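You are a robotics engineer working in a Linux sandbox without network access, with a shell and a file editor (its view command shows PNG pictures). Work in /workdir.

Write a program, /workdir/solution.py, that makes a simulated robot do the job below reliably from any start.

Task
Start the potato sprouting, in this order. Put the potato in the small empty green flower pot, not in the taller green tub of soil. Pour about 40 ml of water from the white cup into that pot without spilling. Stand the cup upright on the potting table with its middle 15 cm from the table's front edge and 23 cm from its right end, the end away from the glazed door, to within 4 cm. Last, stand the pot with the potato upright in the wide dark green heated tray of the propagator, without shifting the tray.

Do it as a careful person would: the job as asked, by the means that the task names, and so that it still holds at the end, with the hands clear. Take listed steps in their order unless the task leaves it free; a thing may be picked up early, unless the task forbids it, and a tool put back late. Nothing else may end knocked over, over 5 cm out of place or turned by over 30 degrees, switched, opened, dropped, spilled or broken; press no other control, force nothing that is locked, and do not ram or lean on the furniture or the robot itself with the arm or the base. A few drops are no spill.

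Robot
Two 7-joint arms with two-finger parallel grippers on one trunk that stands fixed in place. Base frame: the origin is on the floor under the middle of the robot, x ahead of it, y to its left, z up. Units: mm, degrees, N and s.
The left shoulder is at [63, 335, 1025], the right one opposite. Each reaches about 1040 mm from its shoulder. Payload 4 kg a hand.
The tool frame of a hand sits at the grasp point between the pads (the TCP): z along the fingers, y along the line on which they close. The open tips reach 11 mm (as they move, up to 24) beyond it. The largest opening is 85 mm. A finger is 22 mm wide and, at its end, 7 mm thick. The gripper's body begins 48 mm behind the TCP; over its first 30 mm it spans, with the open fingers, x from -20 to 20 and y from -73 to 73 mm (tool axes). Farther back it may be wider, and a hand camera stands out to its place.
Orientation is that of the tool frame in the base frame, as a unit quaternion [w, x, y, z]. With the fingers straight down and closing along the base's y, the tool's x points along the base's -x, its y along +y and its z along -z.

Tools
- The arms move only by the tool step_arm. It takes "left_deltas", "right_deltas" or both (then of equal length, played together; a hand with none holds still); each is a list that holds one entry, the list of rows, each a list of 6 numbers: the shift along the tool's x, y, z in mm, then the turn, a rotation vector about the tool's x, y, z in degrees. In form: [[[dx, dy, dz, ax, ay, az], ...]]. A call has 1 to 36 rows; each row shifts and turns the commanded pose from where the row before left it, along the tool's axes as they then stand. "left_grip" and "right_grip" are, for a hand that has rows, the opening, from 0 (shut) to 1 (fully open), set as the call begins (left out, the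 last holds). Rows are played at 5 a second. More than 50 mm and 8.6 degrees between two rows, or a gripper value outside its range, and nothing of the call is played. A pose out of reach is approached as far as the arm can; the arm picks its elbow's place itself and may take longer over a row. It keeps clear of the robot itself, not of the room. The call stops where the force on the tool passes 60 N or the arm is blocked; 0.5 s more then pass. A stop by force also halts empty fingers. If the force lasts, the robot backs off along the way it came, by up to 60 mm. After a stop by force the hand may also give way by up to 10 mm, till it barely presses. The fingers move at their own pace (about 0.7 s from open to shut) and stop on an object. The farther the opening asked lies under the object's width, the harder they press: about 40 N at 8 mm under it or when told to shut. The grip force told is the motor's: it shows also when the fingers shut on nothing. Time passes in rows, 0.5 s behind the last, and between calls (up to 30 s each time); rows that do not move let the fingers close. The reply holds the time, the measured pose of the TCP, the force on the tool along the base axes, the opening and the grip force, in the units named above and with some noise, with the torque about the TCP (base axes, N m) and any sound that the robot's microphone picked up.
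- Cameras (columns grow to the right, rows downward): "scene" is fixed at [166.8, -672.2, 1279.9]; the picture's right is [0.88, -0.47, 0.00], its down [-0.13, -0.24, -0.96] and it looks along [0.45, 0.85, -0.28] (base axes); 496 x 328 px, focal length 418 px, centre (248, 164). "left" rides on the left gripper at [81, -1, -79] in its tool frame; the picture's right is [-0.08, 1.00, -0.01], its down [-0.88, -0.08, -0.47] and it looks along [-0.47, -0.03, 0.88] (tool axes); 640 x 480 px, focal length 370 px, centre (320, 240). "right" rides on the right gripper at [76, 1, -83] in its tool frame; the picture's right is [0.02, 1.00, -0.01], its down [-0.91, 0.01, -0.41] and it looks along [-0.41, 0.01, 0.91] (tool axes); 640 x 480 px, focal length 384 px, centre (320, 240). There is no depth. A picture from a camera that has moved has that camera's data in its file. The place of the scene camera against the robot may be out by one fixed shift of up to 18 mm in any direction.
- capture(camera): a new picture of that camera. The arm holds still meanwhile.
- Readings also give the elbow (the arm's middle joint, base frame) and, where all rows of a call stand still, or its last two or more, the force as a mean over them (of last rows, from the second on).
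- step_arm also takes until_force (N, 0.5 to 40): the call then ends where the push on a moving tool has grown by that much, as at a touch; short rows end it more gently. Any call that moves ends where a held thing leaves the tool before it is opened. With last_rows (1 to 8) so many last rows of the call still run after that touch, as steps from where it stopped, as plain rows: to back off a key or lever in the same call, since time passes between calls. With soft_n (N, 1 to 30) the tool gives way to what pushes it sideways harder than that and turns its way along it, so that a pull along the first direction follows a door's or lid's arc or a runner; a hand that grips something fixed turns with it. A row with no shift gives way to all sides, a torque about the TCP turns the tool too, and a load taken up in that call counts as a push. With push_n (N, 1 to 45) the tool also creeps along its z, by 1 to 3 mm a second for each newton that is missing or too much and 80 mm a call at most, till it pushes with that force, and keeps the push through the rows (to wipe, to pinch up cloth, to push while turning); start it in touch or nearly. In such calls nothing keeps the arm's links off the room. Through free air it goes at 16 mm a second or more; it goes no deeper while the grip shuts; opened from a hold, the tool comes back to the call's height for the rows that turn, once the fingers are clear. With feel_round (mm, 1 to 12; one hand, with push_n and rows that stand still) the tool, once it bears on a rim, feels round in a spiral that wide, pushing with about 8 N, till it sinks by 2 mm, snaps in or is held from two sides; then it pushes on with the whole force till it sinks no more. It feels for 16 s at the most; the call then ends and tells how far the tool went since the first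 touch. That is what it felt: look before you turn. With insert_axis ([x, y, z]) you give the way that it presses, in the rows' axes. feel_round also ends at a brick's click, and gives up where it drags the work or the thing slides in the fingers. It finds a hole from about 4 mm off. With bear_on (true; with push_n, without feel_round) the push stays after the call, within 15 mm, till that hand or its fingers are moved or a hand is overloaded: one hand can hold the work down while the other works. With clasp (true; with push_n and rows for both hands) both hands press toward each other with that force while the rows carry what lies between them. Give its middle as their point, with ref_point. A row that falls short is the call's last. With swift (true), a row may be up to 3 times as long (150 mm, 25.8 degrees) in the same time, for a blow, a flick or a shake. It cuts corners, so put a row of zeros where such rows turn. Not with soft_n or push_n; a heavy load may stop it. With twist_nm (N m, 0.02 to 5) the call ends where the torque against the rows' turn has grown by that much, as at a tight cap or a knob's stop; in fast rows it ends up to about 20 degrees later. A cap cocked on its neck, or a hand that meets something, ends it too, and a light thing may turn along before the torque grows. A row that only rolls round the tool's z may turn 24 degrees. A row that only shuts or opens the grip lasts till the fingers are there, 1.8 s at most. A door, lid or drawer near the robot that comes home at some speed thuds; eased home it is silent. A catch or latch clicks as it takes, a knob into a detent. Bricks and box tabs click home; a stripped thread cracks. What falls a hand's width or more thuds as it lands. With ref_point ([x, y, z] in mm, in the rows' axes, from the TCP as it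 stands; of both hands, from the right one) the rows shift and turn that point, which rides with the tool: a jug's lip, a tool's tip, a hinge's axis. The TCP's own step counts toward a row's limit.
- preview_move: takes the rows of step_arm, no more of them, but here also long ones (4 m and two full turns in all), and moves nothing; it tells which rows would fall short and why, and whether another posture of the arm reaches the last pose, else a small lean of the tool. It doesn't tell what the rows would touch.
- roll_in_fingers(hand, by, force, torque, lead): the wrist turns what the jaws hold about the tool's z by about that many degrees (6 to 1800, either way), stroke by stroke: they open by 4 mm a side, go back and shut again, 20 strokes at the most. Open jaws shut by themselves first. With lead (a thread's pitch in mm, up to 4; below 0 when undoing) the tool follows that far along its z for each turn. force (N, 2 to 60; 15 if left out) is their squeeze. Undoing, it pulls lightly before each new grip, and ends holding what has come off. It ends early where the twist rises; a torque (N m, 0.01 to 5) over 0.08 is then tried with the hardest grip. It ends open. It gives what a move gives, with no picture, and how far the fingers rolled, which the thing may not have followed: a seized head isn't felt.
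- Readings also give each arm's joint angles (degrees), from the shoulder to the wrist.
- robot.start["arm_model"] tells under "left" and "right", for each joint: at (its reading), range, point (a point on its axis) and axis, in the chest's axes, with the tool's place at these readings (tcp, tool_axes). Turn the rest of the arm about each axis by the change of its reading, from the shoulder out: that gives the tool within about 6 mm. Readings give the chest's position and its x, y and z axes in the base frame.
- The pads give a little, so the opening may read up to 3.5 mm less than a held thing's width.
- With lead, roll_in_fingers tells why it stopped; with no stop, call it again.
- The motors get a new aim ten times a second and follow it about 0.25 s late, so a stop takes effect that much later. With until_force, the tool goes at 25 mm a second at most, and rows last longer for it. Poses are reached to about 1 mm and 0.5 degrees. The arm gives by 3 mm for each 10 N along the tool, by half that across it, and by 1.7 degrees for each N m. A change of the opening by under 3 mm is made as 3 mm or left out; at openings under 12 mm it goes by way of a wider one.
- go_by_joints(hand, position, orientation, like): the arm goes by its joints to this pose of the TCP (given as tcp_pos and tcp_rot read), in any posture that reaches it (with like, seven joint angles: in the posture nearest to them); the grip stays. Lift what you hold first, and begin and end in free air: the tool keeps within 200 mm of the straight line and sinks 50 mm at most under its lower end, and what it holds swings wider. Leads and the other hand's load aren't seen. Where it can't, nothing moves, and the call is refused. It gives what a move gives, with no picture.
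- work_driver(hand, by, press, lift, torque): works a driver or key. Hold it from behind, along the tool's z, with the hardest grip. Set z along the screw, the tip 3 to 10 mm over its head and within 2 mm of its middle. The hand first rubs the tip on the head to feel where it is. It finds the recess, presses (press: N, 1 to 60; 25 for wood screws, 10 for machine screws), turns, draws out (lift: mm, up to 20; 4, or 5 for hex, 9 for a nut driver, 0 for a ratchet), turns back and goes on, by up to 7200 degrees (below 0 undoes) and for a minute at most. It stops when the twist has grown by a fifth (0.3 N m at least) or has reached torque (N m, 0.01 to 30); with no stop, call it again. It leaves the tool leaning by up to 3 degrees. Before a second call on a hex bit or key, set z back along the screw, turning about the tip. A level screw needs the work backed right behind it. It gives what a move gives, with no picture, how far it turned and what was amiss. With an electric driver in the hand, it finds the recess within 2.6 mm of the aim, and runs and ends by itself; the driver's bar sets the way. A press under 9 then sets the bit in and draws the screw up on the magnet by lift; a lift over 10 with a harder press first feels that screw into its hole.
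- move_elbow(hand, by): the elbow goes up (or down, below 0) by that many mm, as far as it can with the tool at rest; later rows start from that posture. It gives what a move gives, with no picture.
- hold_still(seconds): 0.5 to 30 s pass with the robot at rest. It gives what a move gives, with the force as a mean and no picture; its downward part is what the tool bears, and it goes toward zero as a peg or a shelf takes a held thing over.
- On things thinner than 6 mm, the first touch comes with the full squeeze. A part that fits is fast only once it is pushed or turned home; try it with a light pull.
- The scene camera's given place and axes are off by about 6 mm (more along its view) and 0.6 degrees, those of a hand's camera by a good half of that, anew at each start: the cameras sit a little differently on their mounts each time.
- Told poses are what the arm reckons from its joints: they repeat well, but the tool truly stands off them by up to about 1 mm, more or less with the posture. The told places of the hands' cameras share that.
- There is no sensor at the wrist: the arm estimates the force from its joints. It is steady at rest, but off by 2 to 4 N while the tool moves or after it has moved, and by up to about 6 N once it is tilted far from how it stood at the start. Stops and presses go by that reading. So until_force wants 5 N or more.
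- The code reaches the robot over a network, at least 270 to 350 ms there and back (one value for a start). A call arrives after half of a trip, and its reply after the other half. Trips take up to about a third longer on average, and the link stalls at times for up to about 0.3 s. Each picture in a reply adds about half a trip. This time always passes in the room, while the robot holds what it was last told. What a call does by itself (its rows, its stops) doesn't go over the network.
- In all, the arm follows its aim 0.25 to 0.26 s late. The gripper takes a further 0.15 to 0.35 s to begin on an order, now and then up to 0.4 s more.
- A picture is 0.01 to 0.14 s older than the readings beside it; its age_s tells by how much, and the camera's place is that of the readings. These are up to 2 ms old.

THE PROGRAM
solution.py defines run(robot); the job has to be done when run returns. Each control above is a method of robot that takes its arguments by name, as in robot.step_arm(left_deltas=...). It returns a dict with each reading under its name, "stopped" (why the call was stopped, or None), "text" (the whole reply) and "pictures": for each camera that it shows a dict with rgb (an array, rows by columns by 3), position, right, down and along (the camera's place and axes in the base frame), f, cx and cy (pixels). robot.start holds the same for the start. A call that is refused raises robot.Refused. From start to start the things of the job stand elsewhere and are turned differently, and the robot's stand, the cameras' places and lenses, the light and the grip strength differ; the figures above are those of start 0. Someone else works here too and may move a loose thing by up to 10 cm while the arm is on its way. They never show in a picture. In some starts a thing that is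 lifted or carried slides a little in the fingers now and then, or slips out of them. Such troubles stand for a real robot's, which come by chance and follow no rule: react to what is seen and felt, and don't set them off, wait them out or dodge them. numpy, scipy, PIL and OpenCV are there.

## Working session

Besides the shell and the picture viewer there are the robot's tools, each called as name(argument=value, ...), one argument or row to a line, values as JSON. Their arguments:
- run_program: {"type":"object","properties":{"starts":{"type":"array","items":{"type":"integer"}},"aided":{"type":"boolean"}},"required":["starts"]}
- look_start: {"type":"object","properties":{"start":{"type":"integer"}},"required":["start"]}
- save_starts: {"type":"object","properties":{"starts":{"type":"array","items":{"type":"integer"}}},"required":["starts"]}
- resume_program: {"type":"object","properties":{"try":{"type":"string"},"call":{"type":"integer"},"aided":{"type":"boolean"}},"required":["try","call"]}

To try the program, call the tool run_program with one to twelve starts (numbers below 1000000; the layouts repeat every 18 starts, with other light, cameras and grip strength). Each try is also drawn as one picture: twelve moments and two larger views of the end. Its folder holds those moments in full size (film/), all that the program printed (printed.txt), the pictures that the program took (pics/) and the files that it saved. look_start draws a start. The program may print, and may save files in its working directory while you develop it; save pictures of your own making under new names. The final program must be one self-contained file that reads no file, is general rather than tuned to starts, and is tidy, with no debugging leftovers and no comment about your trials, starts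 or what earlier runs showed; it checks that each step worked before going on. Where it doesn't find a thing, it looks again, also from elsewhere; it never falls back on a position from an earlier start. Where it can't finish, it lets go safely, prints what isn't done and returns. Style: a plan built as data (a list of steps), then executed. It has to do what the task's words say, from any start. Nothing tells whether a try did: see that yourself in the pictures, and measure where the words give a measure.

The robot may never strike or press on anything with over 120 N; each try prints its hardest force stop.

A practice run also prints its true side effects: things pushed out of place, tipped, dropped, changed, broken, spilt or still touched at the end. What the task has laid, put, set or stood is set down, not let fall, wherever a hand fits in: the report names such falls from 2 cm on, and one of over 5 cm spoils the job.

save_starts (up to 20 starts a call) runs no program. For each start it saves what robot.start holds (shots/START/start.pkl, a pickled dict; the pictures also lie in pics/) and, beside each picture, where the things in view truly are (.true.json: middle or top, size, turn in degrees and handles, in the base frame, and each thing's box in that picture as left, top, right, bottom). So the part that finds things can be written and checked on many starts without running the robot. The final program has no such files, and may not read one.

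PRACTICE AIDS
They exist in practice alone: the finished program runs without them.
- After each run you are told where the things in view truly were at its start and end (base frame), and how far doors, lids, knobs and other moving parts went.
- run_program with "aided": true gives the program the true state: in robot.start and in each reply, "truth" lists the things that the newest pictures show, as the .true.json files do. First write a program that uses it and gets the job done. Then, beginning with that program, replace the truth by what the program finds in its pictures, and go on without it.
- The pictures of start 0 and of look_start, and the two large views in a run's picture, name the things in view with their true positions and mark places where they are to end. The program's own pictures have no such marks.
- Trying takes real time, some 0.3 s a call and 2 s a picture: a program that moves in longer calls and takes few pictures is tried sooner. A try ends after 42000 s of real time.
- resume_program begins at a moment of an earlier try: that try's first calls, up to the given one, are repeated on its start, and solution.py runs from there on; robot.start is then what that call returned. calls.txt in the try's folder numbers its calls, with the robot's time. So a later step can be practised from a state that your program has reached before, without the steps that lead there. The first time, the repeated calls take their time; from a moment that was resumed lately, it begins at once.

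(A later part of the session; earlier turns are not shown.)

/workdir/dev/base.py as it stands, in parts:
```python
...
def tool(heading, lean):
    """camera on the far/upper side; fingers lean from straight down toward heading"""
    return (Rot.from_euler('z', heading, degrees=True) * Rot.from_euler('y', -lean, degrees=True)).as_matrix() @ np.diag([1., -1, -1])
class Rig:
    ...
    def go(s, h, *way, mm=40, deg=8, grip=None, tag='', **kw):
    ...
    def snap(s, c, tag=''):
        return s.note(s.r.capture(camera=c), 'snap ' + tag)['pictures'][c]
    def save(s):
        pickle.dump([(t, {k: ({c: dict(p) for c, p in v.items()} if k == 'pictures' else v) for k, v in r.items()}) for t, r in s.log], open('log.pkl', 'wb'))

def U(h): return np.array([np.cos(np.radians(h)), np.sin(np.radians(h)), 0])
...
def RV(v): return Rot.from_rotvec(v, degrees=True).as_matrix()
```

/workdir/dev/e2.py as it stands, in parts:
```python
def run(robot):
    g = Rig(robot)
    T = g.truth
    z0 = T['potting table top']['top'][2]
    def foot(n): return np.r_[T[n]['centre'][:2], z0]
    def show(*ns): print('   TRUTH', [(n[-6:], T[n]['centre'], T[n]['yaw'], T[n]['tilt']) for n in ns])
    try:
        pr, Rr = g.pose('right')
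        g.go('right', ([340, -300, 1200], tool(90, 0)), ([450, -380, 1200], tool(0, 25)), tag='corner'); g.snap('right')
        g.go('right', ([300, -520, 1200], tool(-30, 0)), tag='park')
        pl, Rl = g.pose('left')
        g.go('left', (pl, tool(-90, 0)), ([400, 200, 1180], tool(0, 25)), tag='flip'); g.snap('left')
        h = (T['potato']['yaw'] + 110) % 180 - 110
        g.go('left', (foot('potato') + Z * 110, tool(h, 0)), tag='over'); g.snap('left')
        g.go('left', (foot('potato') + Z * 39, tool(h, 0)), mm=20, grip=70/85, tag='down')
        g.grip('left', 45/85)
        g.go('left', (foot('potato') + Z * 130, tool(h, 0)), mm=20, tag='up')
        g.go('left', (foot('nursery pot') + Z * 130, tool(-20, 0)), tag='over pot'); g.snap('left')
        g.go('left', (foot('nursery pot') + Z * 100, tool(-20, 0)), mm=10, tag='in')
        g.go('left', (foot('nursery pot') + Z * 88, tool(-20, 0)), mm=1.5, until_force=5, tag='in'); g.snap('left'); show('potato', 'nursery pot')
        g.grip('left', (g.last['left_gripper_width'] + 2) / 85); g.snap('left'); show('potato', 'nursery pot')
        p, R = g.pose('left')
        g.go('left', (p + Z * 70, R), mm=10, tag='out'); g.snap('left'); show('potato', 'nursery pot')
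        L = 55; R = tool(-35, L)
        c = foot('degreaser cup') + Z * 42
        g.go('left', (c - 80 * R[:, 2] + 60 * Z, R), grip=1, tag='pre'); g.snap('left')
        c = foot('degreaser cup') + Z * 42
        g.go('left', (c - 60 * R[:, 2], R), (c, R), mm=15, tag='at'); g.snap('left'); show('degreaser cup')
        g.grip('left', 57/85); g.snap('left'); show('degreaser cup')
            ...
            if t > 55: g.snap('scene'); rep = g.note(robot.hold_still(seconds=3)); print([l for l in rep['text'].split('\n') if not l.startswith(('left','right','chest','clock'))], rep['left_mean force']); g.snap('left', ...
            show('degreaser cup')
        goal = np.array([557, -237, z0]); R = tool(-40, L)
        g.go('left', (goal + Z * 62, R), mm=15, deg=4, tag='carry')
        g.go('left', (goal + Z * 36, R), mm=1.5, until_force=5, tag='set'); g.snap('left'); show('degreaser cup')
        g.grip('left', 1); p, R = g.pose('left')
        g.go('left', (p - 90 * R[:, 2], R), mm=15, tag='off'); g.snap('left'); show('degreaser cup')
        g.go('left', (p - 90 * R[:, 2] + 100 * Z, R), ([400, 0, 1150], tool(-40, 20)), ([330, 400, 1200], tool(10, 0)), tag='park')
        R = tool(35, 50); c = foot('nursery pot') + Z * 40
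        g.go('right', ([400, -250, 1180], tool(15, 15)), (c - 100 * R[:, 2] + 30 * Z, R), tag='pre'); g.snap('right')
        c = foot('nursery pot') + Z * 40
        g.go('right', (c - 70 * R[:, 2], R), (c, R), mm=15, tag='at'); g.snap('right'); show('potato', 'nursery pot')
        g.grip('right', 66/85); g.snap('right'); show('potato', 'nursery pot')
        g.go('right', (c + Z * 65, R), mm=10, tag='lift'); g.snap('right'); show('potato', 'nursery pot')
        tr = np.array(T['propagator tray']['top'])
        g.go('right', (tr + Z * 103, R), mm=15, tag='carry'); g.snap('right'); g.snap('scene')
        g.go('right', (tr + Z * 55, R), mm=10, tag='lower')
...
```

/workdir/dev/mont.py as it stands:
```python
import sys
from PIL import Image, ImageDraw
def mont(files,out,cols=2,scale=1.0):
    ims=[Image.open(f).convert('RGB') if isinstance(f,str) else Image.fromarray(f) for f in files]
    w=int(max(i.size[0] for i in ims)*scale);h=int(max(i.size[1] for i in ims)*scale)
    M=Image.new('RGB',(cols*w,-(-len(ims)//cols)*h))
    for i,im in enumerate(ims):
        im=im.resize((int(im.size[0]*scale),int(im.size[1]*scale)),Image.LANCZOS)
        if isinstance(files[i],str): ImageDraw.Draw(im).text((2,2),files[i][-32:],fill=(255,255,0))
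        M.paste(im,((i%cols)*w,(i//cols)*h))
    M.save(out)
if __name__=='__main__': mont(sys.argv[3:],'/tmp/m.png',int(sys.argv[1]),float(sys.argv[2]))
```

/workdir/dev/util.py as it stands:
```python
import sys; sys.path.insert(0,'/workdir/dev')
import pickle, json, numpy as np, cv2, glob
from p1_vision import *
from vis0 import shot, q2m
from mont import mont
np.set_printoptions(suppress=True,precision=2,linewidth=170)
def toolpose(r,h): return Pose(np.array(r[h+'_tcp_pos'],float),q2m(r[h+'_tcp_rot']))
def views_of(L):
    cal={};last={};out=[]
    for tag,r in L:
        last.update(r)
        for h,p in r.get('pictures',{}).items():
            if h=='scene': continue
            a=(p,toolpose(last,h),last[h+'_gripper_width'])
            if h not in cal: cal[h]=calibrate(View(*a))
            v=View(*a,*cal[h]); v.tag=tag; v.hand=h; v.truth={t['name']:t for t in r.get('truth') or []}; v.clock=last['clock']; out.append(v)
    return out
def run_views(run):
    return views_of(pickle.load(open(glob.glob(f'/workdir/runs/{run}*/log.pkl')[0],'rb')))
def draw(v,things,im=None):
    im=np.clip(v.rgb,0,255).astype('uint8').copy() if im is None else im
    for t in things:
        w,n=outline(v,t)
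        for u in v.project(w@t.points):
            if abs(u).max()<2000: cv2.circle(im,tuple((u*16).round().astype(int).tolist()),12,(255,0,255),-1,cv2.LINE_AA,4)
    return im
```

View /workdir/runs/005_start0/film.png

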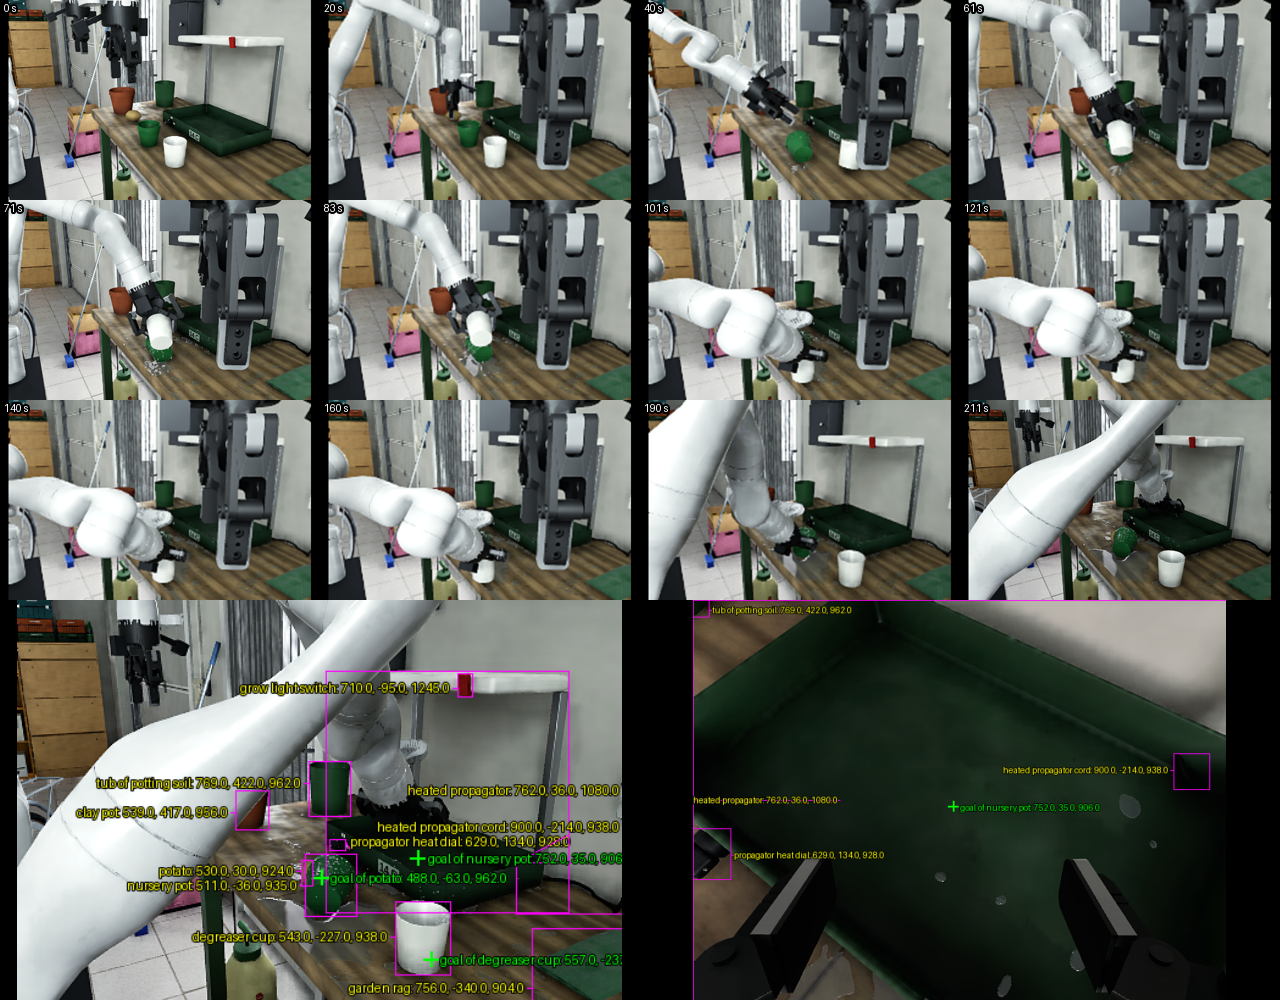

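```bash
cd /workdir; python3 - <<'E'
s=open('dev/e2.py').read()
s=s.replace("Z * 88, tool(-20, 0))","Z * 95, tool(-20, 0))").replace("Z * 100, tool(-20","Z * 104, tool(-20").replace("['left_gripper_width'] + 2)","['left_gripper_width'] + 5)").replace("R = tool(35, 50)","R = tool(30, 40)").replace("L = 55","L = 50")
s=s.replace("[300, -520, 1200], tool(-30, 0)","[330, -420, 1280], tool(-20, 0)")
open('dev/e2.py','w').write(s)
E
cat dev/base.py dev/e2.py > solution.py
```

```text
(no output)
```

run_program(
  starts=[0],
  aided=true,
)

```text
start 0: the program ran to its end; ended at 206 s after 105 calls; force stops 0; side effects: spilled 8 ml or g; something was spilt; picture: runs/006_start0/film.png
truly, at the start (base frame, mm): potato middle [539.0, 281.0, 926.0], turned -36.0 degrees; nursery pot middle [499.0, 46.0, 938.0], turned 30.0 degrees; degreaser cup middle [511.0, -105.0, 938.0], turned 27.0 degrees; potting table top top [512.0, 32.0, 902.0], turned -89.0 degrees; propagator tray top [752.0, 35.0, 906.0], turned -89.0 degrees; grow light switch middle [710.0, -95.0, 1245.0], turned to -14.0 degrees (shut -14.0, open 14.0); clay pot middle [539.0, 417.0, 956.0], turned -77.0 degrees; propagator heat dial middle [629.0, 134.0, 928.0], turned to 0.0 degrees (shut 0.0, open 180.0)
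truly, at the end (base frame, mm): potato middle [758.0, 35.0, 938.0], turned 0.0 degrees; nursery pot middle [755.0, 36.0, 942.0], turned 42.0 degrees; degreaser cup middle [558.0, -238.0, 938.0], turned 21.0 degrees; potting table top top [512.0, 32.0, 902.0], turned -89.0 degrees; propagator tray top [752.0, 35.0, 906.0], turned -89.0 degrees; heated propagator middle [762.0, 36.0, 1080.0], turned -89.0 degrees; propagator heat dial middle [629.0, 134.0, 928.0], turned to 0.0 degrees (shut 0.0, open 180.0); grow light switch middle [710.0, -95.0, 1245.0], turned to -14.0 degrees (shut -14.0, open 14.0); heated propagator cord middle [900.0, -214.0, 938.0]; clay pot middle [539.0, 417.0, 956.0], turned -77.0 degrees; garden rag middle [756.0, -340.0, 904.0], its own corners [[666.0, -300.0, 903.0], [667.0, -301.0, 905.0], [844.0, -302.0, 905.0], [845.0, -300.0, 903.0]], 57% lying open; tub of potting soil middle [769.0, 422.0, 962.0], turned -55.0 degrees
truly, parts that move: grow light switch turns from -14 (shut) to 14 (open) degrees: -14 at the start, -14 to -14 on the way, -14 at the end; propagator heat dial turns from 0 (shut) to 180 (open) degrees: 0 at the start, 0 to 0 on the way, 0 at the end; key safe door turns from 0 (shut) to 110 (open) degrees: 0 at the start, 0 to 0 on the way, 0 at the end
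 -0.2] 0.5 F [-0.9, 0.0, -1.2] w 63.7 22.9 J [ 23  20   8 106 -64  50 -32] E 1420  []
[] [-0.54, 0.01, -1.68]
   TRUTH [('er cup', [484.0, -14.0, 1022.0], 157.0, 88)]
tilt 0 left t 155.6 err [ 0.2 -0.4  0.3] 0.4 F [0.5, -1.4, 0.1] w 63.7 23.1 J [  87   51   40   72   21   72 -104] E 1286  []
   TRUTH [('er cup', [469.0, -55.0, 960.0], 101.0, 1)]
carry left t 161.0 err [0.1 0.1 0.6] 0.4 F [-1.5, 0.2, -1.3] w 63.7 23.1 J [ 58  40  10  87  46   6 -58] E 1349  []
set left t 165.6 err [0.4 0.2 5.1] 0.3 F [0.1, -0.7, 0.9] w 63.7 23.7 J [ 61  42  13  88  46   4 -59] E 1339 stopped in row 18 (left hand): the force on the tool changed []
   TRUTH [('er cup', [558.0, -238.0, 938.0], 21.0, 0)]
grip left 1 85.1 0.1 [0.3, -0.5, 0.3] None
off left t 170.6 err [-0.9  0.2  0.6] 0.0 F [-1.7, -0.9, -1.9] w 85.1 0.1 J [ 65  29  15  99  46   6 -59] E 1391  []
   TRUTH [('er cup', [558.0, -238.0, 938.0], 21.0, 0)]
park left t 176.6 err [-1.3 -0.6 -1.1] 0.4 F [1.1, -0.5, -1.5] w 85.1 0.1 J [ -1  -5  12  83   1 102   3] E 1444  []
pre right t 180.3 err [-1.2  0.4 -0.5] 0.4 F [-0.7, -1.9, 4.1] w 85.1 0.0 J [ 38   7 -12 113  32  25 -44] E 1442  []
at right t 183.4 err [ 1.2 -0.3  1.3] 0.3 F [-2.1, -1.7, 8.8] w 85.1 0.1 J [ 51  24   8 113  56   8 -68] E 1408  []
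   TRUTH [('potato', [507.0, 44.0, 934.0], -2.0, 42), ('ry pot', [505.0, 43.0, 938.0], 41.0, 0)]
grip right 0.7764705882352941 72.9 24.1 [-2.4, -1.5, 10.6] None
   TRUTH [('potato', [510.0, 42.0, 934.0], -2.0, 41), ('ry pot', [507.0, 42.0, 938.0], 42.0, 0)]
lift right t 188.9 err [-0.2  0.3 -1.4] 0.4 F [-0.6, -2.0, 2.5] w 72.9 24.0 J [ 36  18 -11 107  41  20 -50] E 1424  []
   TRUTH [('potato', [509.0, 43.0, 995.0], 0.0, 40), ('ry pot', [506.0, 43.0, 999.0], 42.0, 1)]
carry right t 193.9 err [ 0.5  0.7 -0.1] 0.4 F [-1.9, -1.6, 3.5] w 72.9 24.2 J [ 14  45 -28  64  31  36 -16] E 1322  []
lower right t 196.7 err [-0.1 -0.3  0.2] 0.2 F [0.2, -2.0, 4.8] w 72.9 24.0 J [ 15  47 -25  68  33  30 -19] E 1311  []
set right t 200.3 err [ 0.5 -0.6 10.2] 0.4 F [-0.7, -1.3, 5.7] w 72.9 24.5 J [ 16  48 -24  69  33  28 -20] E 1309 stopped in row 14 (right hand): the force on the tool change []
   TRUTH [('potato', [758.0, 35.0, 938.0], 0.0, 40), ('ry pot', [755.0, 35.0, 942.0], 42.0, 0)]
grip right 1 85.1 0.1 [-0.7, -1.6, 5.5] None
off right t 205.6 err [-0.7 -0.2 -0.3] 0.4 F [0.0, -2.4, 4.4] w 85.1 0.1 J [ 10  35 -28  79  29  31 -18] E 1372  []
   TRUTH [('potato', [758.0, 35.0, 938.0], 0.0, 40), ('ry pot', [755.0, 36.0, 942.0], 42.0, 0)]
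```

```bash
cd /workdir/runs/006_start0; sed -e "s/\.0\b//g" printed.txt | sed -n '11,60p' | grep -v '^\[\]' | cut -c1-160; cd pics; ls *.png | tr '\n' ' '; python3 /workdir/dev/mont.py 4 0.62 $(ls *left.png | sed -n '5p;7,8p;12,13p;15,16p;18,20p;22p;24p;26,27p;30p;33p')
```

```text
   TRUTH [('potato', [498, 46, 981], -22, 8), ('ry pot', [499, 46, 938], 30, 0)]
grip left 0.6752941176470588 57.3 0.1 [0.9, 0, 0.3] None
   TRUTH [('potato', [507, 41, 934], 0, 41), ('ry pot', [504, 42, 938], 41, 0)]
out left t 33.7 err [0.1 0.9 0.7] 0 F [-0.9, -0.1, -0.3] w 57.3 0.2 J [ 35  30   4  63  -2  88 -11] E 1390  []
   TRUTH [('potato', [507, 41, 934], 0, 41), ('ry pot', [504, 42, 938], 41, 0)]
pre left t 36.9 err [-0.1 -0.4 -0.4] 0.3 F [-1.7, -1.2, -2.3] w 85.1 0.1 J [ 79  12  33 116  42   7 -54] E 1436  []
at left t 40.2 err [-0.9  0.4 -1.2] 0.1 F [-1, -1.4, -0.1] w 85.1 0 J [ 79  34  43 115  39 -15 -59] E 1372  []
   TRUTH [('er cup', [511, -105, 938], 27, 0)]
grip left 0.6705882352941176 63.7 23.1 [-1.1, -1.4, -0.4] None
   TRUTH [('er cup', [510, -106, 938], 26, 0)]
lift left t 45.5 err [0.7 0.6 0.7] 0.1 F [-1.8, -0.7, -1.8] w 63.7 23.4 J [ 77  30  39 114  42 -10 -60] E 1385  []
   TRUTH [('er cup', [512, -106, 959], 26, 0)]
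by pot left t 51.2 err [-0.3 -0.8  0.4] 0.4 F [0.2, -2, -1.7] w 63.7 23.7 J [ 90  53  48  72  14  72 -99] E 1272  []
tilt 30 left t 54.9 err [-0.4  0.  -0.6] 0.3 F [-0.7, 0.6, -1.2] w 63.7 23.3 J [ 82  33  43  87   2  53 -95] E 1374  []
   TRUTH [('er cup', [471, -48, 981], 105, 30)]
tilt 50 left t 57.8 err [-0.  -0.3 -0.5] 0.4 F [-1, -0.7, -1.5] w 63.7 23.9 J [ 68  22  34  95 -13  44 -82] E 1411  []
   TRUTH [('er cup', [477, -34, 997], 114, 50)]
tilt 58 left t 60.1 err [0.8 0.5 0.9] 0.2 F [-0.7, -1.1, -2.1] w 63.7 23.5 J [ 59  20  29  98 -23  42 -71] E 1420  []
   TRUTH [('er cup', [480, -28, 1004], 119, 58)]
tilt 62 left t 66.7 err [-0.1 -0.5 -0. ] 0.3 F [-1, -0.3, -0.6] w 63.7 23.2 J [ 54  19  26  99 -29  41 -66] E 1422  []
   TRUTH [('er cup', [479, -27, 1007], 123, 62)]
tilt 66 left t 73.4 err [-0.2  0.5  0.3] 0.1 F [-0.5, -0.6, -1] w 63.7 23.4 J [ 50  18  24 100 -34  41 -61] E 1424  []
   TRUTH [('er cup', [480, -25, 1009], 127, 66)]
tilt 70 left t 80.2 err [ 0.  -0.5  0.4] 0.3 F [-0.9, 0.1, -1] w 63.7 22.5 J [ 46  18  22 102 -41  41 -55] E 1425  []
   TRUTH [('er cup', [480, -25, 1012], 131, 70)]
tilt 74 left t 86.9 err [-0.3  0.7  0.2] 0.3 F [-1.1, 0, -1.9] w 63.7 22.6 J [ 41  18  19 103 -47  43 -48] E 1425  []
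   TRUTH [('er cup', [481, -22, 1014], 135, 74)]
tilt 0 left t 98.2 err [-0.   0.2  0. ] 0.1 F [-0.5, -0.2, -1.2] w 63.7 22.7 J [  89   53   46   73   16   71 -101] E 1277  []
   TRUTH [('er cup', [469, -56, 960], 101, 0)]
tilt 78 left t 105.1 err [-0.4 -0.9 -0.3] 0.2 F [-0.8, -1.4, -2.2] w 63.7 22.4 J [ 36  18  15 104 -52  44 -44] E 1424  []
   TRUTH [('er cup', [482, -21, 1016], 141, 78)]
tilt 0 left t 116.8 err [-0.1 -0.2  0.3] 0.3 F [0.4, -0.6, -1.4] w 63.7 22.5 J [  88   52   44   72   18   72 -102] E 1280  []
   TRUTH [('er cup', [469, -55, 960], 101, 0)]
tilt 82 left t 123.9 err [0.1 0.4 0.2] 0.2 F [-2.1, -1.1, -3.1] w 63.7 23 J [ 29  19  11 105 -57  46 -39] E 1423  []
   TRUTH [('er cup', [483, -18, 1019], 147, 82)]
tilt 0 left t 135.8 err [-0.1  0.5 -0.8] 0.4 F [-0.1, -1.2, -1.2] w 63.7 23.2 J [  88   52   42   72   19   72 -103] E 1280  []
   TRUTH [('er cup', [469, -55, 959], 101, 0)]
tilt 88 left t 143.3 err [ 0.4  0.7 -0.2] 0.5 F [-0.9, 0, -1.2] w 63.7 22.9 J [ 23  20   8 106 -64  50 -32] E 1420  []
   TRUTH [('er cup', [484, -14, 1022], 157, 88)]
tilt 0 left t 155.6 err [ 0.2 -0.4  0.3] 0.4 F [0.5, -1.4, 0.1] w 63.7 23.1 J [  87   51   40   72   21   72 -104] E 1286  []
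   TRUTH [('er cup', [469, -55, 960], 101, 1)]
carry left t 161 err [0.1 0.1 0.6] 0.4 F [-1.5, 0.2, -1.3] w 63.7 23.1 J [ 58  40  10  87  46   6 -58] E 1349  []
000_left.png 000_right.png 000_scene.png 003_right.png 007_left.png 009_left.png 016_left.png 019_left.png 022_left.png 024_left.png 027_left.png 029_left.png 032_left.png 034_left.png 037_left.png 039_left.png 042_left.png 044_left.png 045_scene.png 047_left.png 050_left.png 051_scene.png 053_left.png 056_left.png 057_scene.png 059_left.png 062_left.png 063_scene.png 065_left.png 068_left.png 069_scene.png 071_left.png 074_left.png 077_left.png 078_scene.png 080_left.png 083_left.png 086_left.png 087_scene.png 089_left.png 092_left.png 095_left.png 096_scene.png 098_left.png 101_left.png 105_left.png 108_left.png 112_right.png 114_right.png 117_right.png 119_right.png 121_right.png 122_scene.png 125_right.png 129_right.png 
```

View /tmp/m.png

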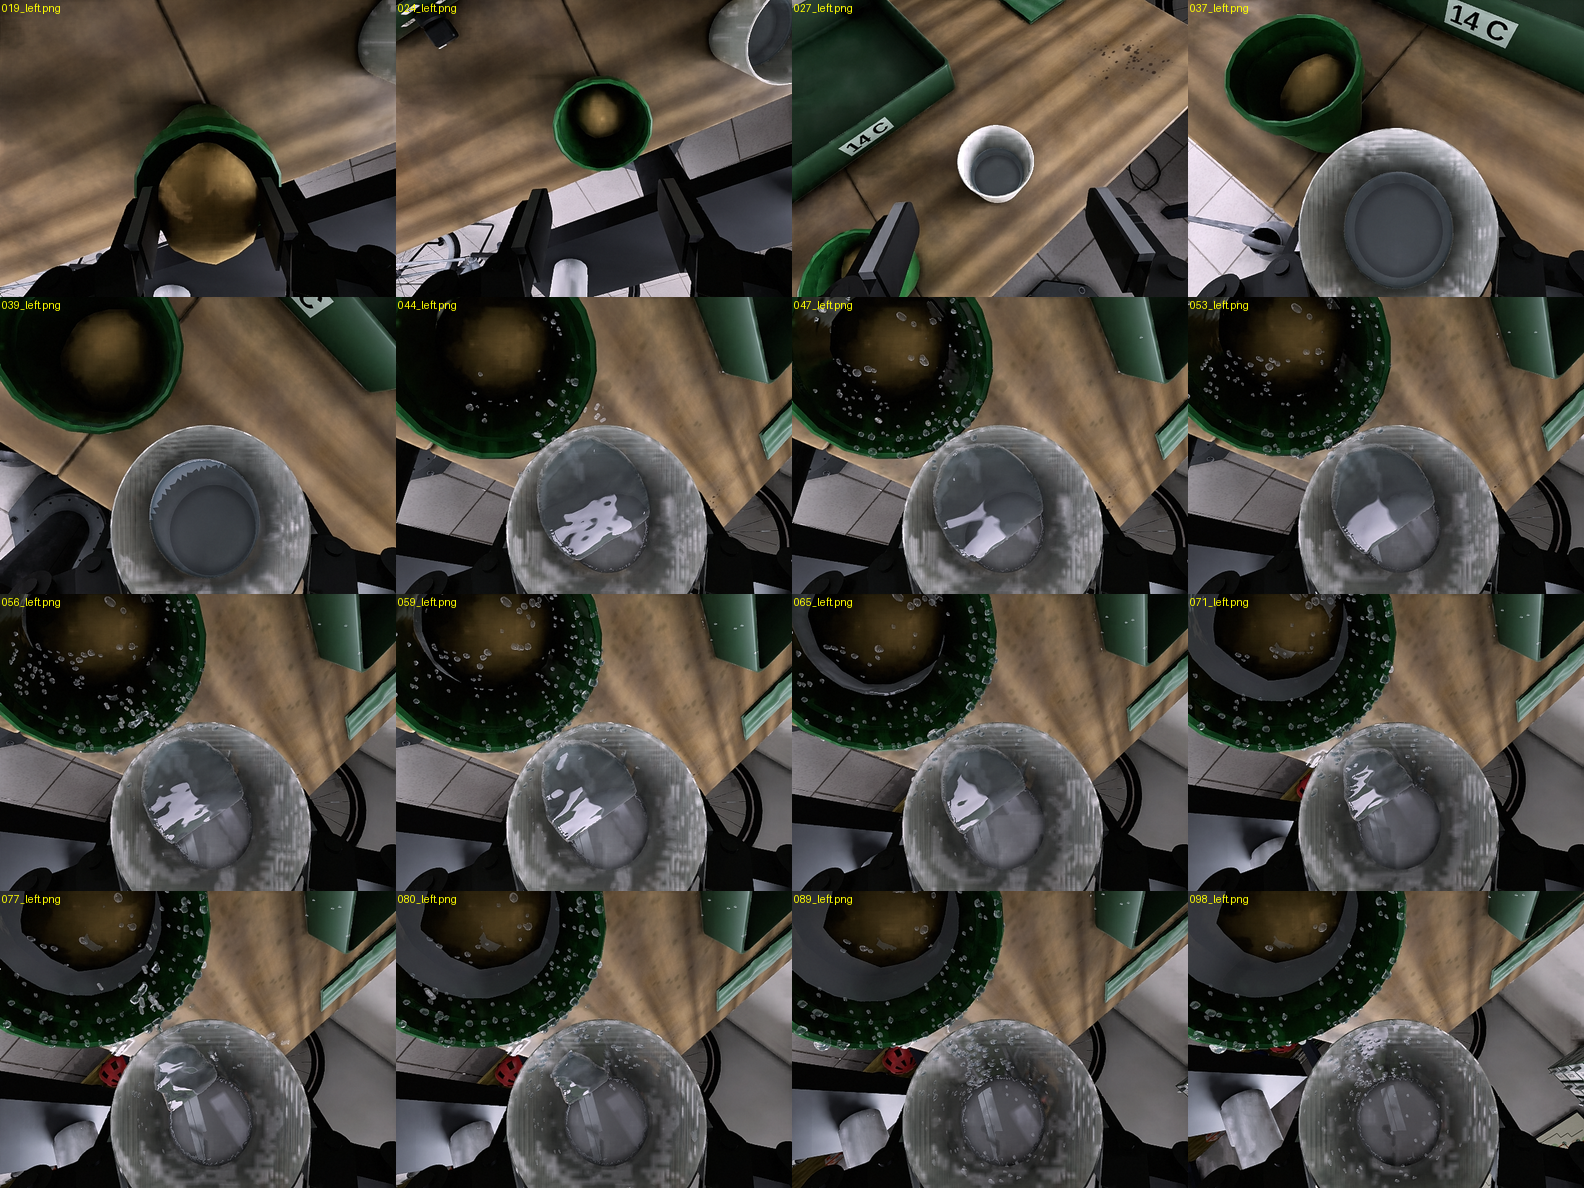

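```bash
cd /workdir; cat > /tmp/a.py <<'E'
import sys; sys.path.insert(0,'/workdir/dev')
from util import *
from PIL import Image
g=lambda x:(255*(x/255)**0.7).astype('uint8')
L=lambda n:np.array(Image.open(f'runs/006_start0/pics/{n}.png').convert('RGB'))
mont([g(L(n+'_left')[195:,170:510]) for n in('029','074','083')]+[L(n)[43:,80:420] for n in('045_scene','069_scene','122_scene')],'/tmp/m.png',3,1.5)
E
python3 /tmp/a.py; grep -n . runs/006_start0/calls.txt | sed -n '8,32p' | cut -d: -f2 | tr '\n' ';'
```

```text
8 18.4 s step_arm;9 20.6 s step_arm;10 22.5 s step_arm;11 24.3 s step_arm;12 24.6 s capture;13 26.2 s step_arm;14 28.5 s step_arm;15 28.8 s capture;16 31.0 s step_arm;17 31.3 s capture;18 33.7 s step_arm;19 34.0 s capture;20 36.9 s step_arm;21 37.3 s capture;22 40.2 s step_arm;23 40.6 s capture;24 43.2 s step_arm;25 43.5 s capture;26 45.5 s step_arm;27 45.8 s capture;28 51.2 s step_arm;29 51.5 s capture;30 54.9 s step_arm;31 55.2 s capture;32 57.8 s step_arm;
```

View /tmp/m.png

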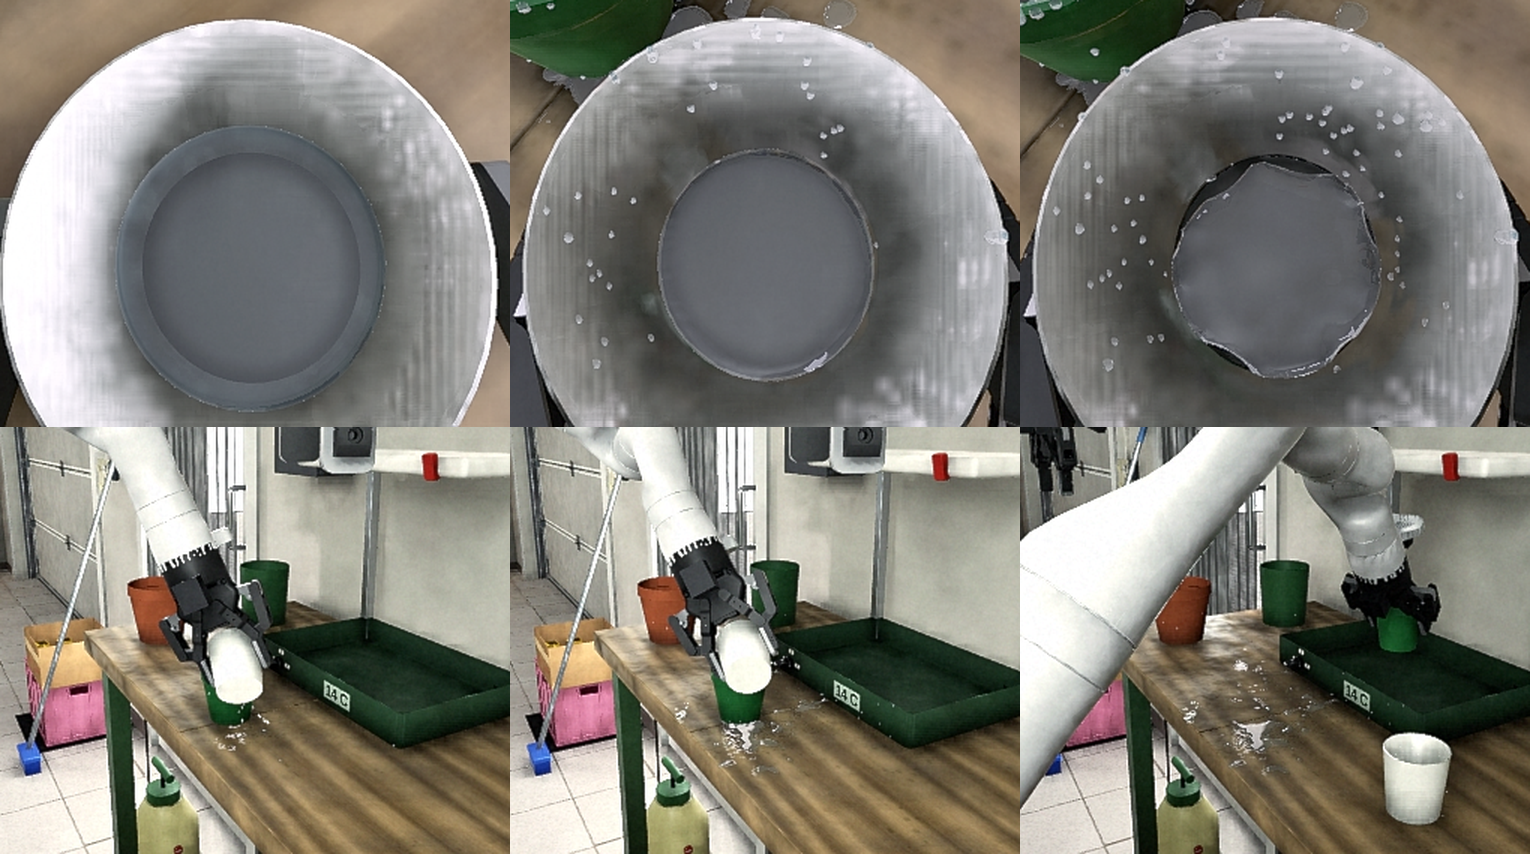

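```bash
cd /workdir; cat > dev/e3.py <<'E'
def run(robot):
    g = Rig(robot)
    z0 = 902; pot = np.array([504, 42, z0]); H = 70; B = 30; L = 50
    try:
        def pour(t):
            Q = RV(U(H + 90) * t)
            back = np.interp(t, [0, 30, 45, 90], [70, 50, 0, 0]); up = np.interp(t, [0, 30, 45, 60, 75], [92, 100, 115, 102, 92])
            lip = pot - U(H) * back + Z * up
            return lip - Q @ (U(H) * 33.5 + Z * 28), Q @ tool(H - B, L)
        g.go('left', pour(0), mm=10, deg=4, tag='by pot')
        g.go('left', *[pour(a) for a in np.linspace(3, 45, 15)], tag='tilt')
        g.go('right', ([300, -350, 1250], tool(90, 0)), ([260, -280, 1200], tool(170, 0)), ([240, 40, 1130], tool(180, -5)), ([350, 90, 1020], tool(170, -35)), tag='watch')
        g.snap('right')
        t0 = 45
        for t in (50, 54, 58, 62, 66, 70):
            g.go('left', *[pour(a) for a in np.linspace(t0, t, 4)[1:]], tag='tilt %d' % t); t0 = t
            g.snap('right', str(t)); g.snap('left', str(t))
            robot.hold_still(seconds=1.5); g.snap('right', str(t))
        g.go('left', *[pour(a) for a in np.linspace(70, 45, 8)[1:]], tag='back')
        g.go('right', ([240, 40, 1130], tool(180, -5)), ([260, -280, 1200], tool(170, 0)), ([300, -450, 1280], tool(90, 0)))
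        g.go('left', *[pour(a) for a in np.linspace(45, 0, 12)[1:]], tag='back'); g.snap('left'); g.snap('scene')
        robot.hold_still(seconds=5); g.snap('left')
    finally:
        g.save()
E
cat dev/base.py dev/e3.py > solution.py
```

```text
(no output)
```

resume_program(
  try="006_start0",
  call=27,
  aided=true,
)

```text
start 0: the program ran to its end; ended at 113 s after 42 calls; force stops 0; side effects: degreaser cup is still touched; picture: runs/007_start0/film.png
truly, at the start (base frame, mm): potato middle [539.0, 281.0, 926.0], turned -36.0 degrees; nursery pot middle [499.0, 46.0, 938.0], turned 30.0 degrees; degreaser cup middle [511.0, -105.0, 938.0], turned 27.0 degrees; potting table top top [512.0, 32.0, 902.0], turned -89.0 degrees; propagator tray top [752.0, 35.0, 906.0], turned -89.0 degrees; grow light switch middle [710.0, -95.0, 1245.0], turned to -14.0 degrees (shut -14.0, open 14.0); clay pot middle [539.0, 417.0, 956.0], turned -77.0 degrees; propagator heat dial middle [629.0, 134.0, 928.0], turned to 0.0 degrees (shut 0.0, open 180.0)
truly, at the end (base frame, mm): potato middle [506.0, 42.0, 934.0], turned -2.0 degrees; nursery pot middle [504.0, 42.0, 938.0], turned 41.0 degrees; degreaser cup middle [470.0, -52.0, 980.0], turned 103.0 degrees; potting table top top [512.0, 32.0, 902.0], turned -89.0 degrees; propagator tray top [752.0, 35.0, 906.0], turned -89.0 degrees; propagator heat dial middle [629.0, 134.0, 928.0], turned to 0.0 degrees (shut 0.0, open 180.0); grow light switch middle [710.0, -95.0, 1245.0], turned to -14.0 degrees (shut -14.0, open 14.0); heated propagator middle [762.0, 36.0, 1080.0], turned -89.0 degrees; garden rag middle [756.0, -340.0, 904.0], its own corners [[666.0, -300.0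, 903.0], [667.0, -301.0, 905.0], [844.0, -302.0, 905.0], [845.0, -300.0, 903.0]], 57% lying open
truly, parts that move: grow light switch turns from -14 (shut) to 14 (open) degrees: -14 at the start, -14 to -14 on the way, -14 at the end; propagator heat dial turns from 0 (shut) to 180 (open) degrees: 0 at the start, 0 to 0 on the way, 0 at the end; key safe door turns from 0 (shut) to 110 (open) degrees: 0 at the start, 0 to 0 on the way, 0 at the end
by pot left t 51.1 err [-0.  -0.2  0.1] 0.2 F [0.7, -1.8, -2.1] w 63.7 23.1 J [  90   53   48   72   14   71 -100] E 1271  []
tilt left t 54.9 err [-0.5 -0.   0. ] 0.4 F [-0.7, 0.5, -0.9] w 63.7 23.5 J [ 69  22  38  93  -8  49 -82] E 1415  []
watch right t 63.7 err [-108.5  -66.2  113.3] 31.8 F [0.4, 1.1, 1.1] w 85.1 0.1 J [ 50  11 -20  79   8  89 109] E 1438  []
tilt 50 left t 65.6 err [ 0.7 -0.   0.5] 0.3 F [-1.2, -0.2, -0.1] w 63.7 23.1 J [ 65  20  35  95 -14  46 -77] E 1420  []
tilt 54 left t 70.8 err [-1.3  0.3 -0.7] 0.3 F [-2.7, -1.0, -1.3] w 63.7 23.9 J [ 61  18  33  97 -18  44 -72] E 1423  []
tilt 58 left t 76.0 err [ 0.4 -0.3  0.3] 0.4 F [-0.5, -0.4, -1.1] w 63.7 24.2 J [ 57  18  30  97 -24  45 -68] E 1423  []
tilt 62 left t 81.2 err [ 0.6 -0.2 -0.3] 0.2 F [-1.7, -0.5, -1.3] w 63.7 23.0 J [ 53  18  28  99 -30  43 -63] E 1425  []
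tilt 66 left t 86.5 err [-0.2 -0.1  0.3] 0.4 F [-0.9, -0.9, -2.0] w 63.7 23.3 J [ 48  17  26 101 -36  43 -56] E 1426  []
tilt 70 left t 91.7 err [-0.3  0.1  0.1] 0.3 F [-0.6, -1.6, -1.0] w 63.7 22.4 J [ 44  17  24 102 -42  45 -51] E 1426  []
back left t 97.9 err [-0.1 -0.3 -0.5] 0.3 F [-0.1, -1.1, -0.4] w 63.7 22.5 J [ 69  21  36  93  -7  48 -82] E 1416  []
 right t 98.9 err [ -57.7  474.2 -146.6] 89.4 F [-0.2, -0.4, -0.3] w 85.1 0.1 J [ 50  11 -20  79   8  89 110] E 1438  []
back left t 105.3 err [ 1.6  5.2 18.9] 20.5 F [0.3, -2.1, -2.0] w 63.7 22.4 J [  29   50  -66   79   74   97 -140] E 1296  []
```

```bash
cd /workdir/runs/007_start0/pics; ls *.png | tr '\n' ' '; python3 /workdir/dev/mont.py 3 0.8 $(ls *right.png | tail -10 | sed -n '3p;5p;7p') $(ls *left.png | tail -8 | sed -n '2p;4p;8p')
```

```text
035_left.png 042_right.png 044_right.png 045_left.png 048_right.png 050_right.png 051_left.png 054_right.png 056_right.png 057_left.png 060_right.png 062_right.png 063_left.png 066_right.png 068_right.png 069_left.png 072_right.png 074_right.png 075_left.png 078_right.png 083_left.png 084_scene.png 087_left.png 
```

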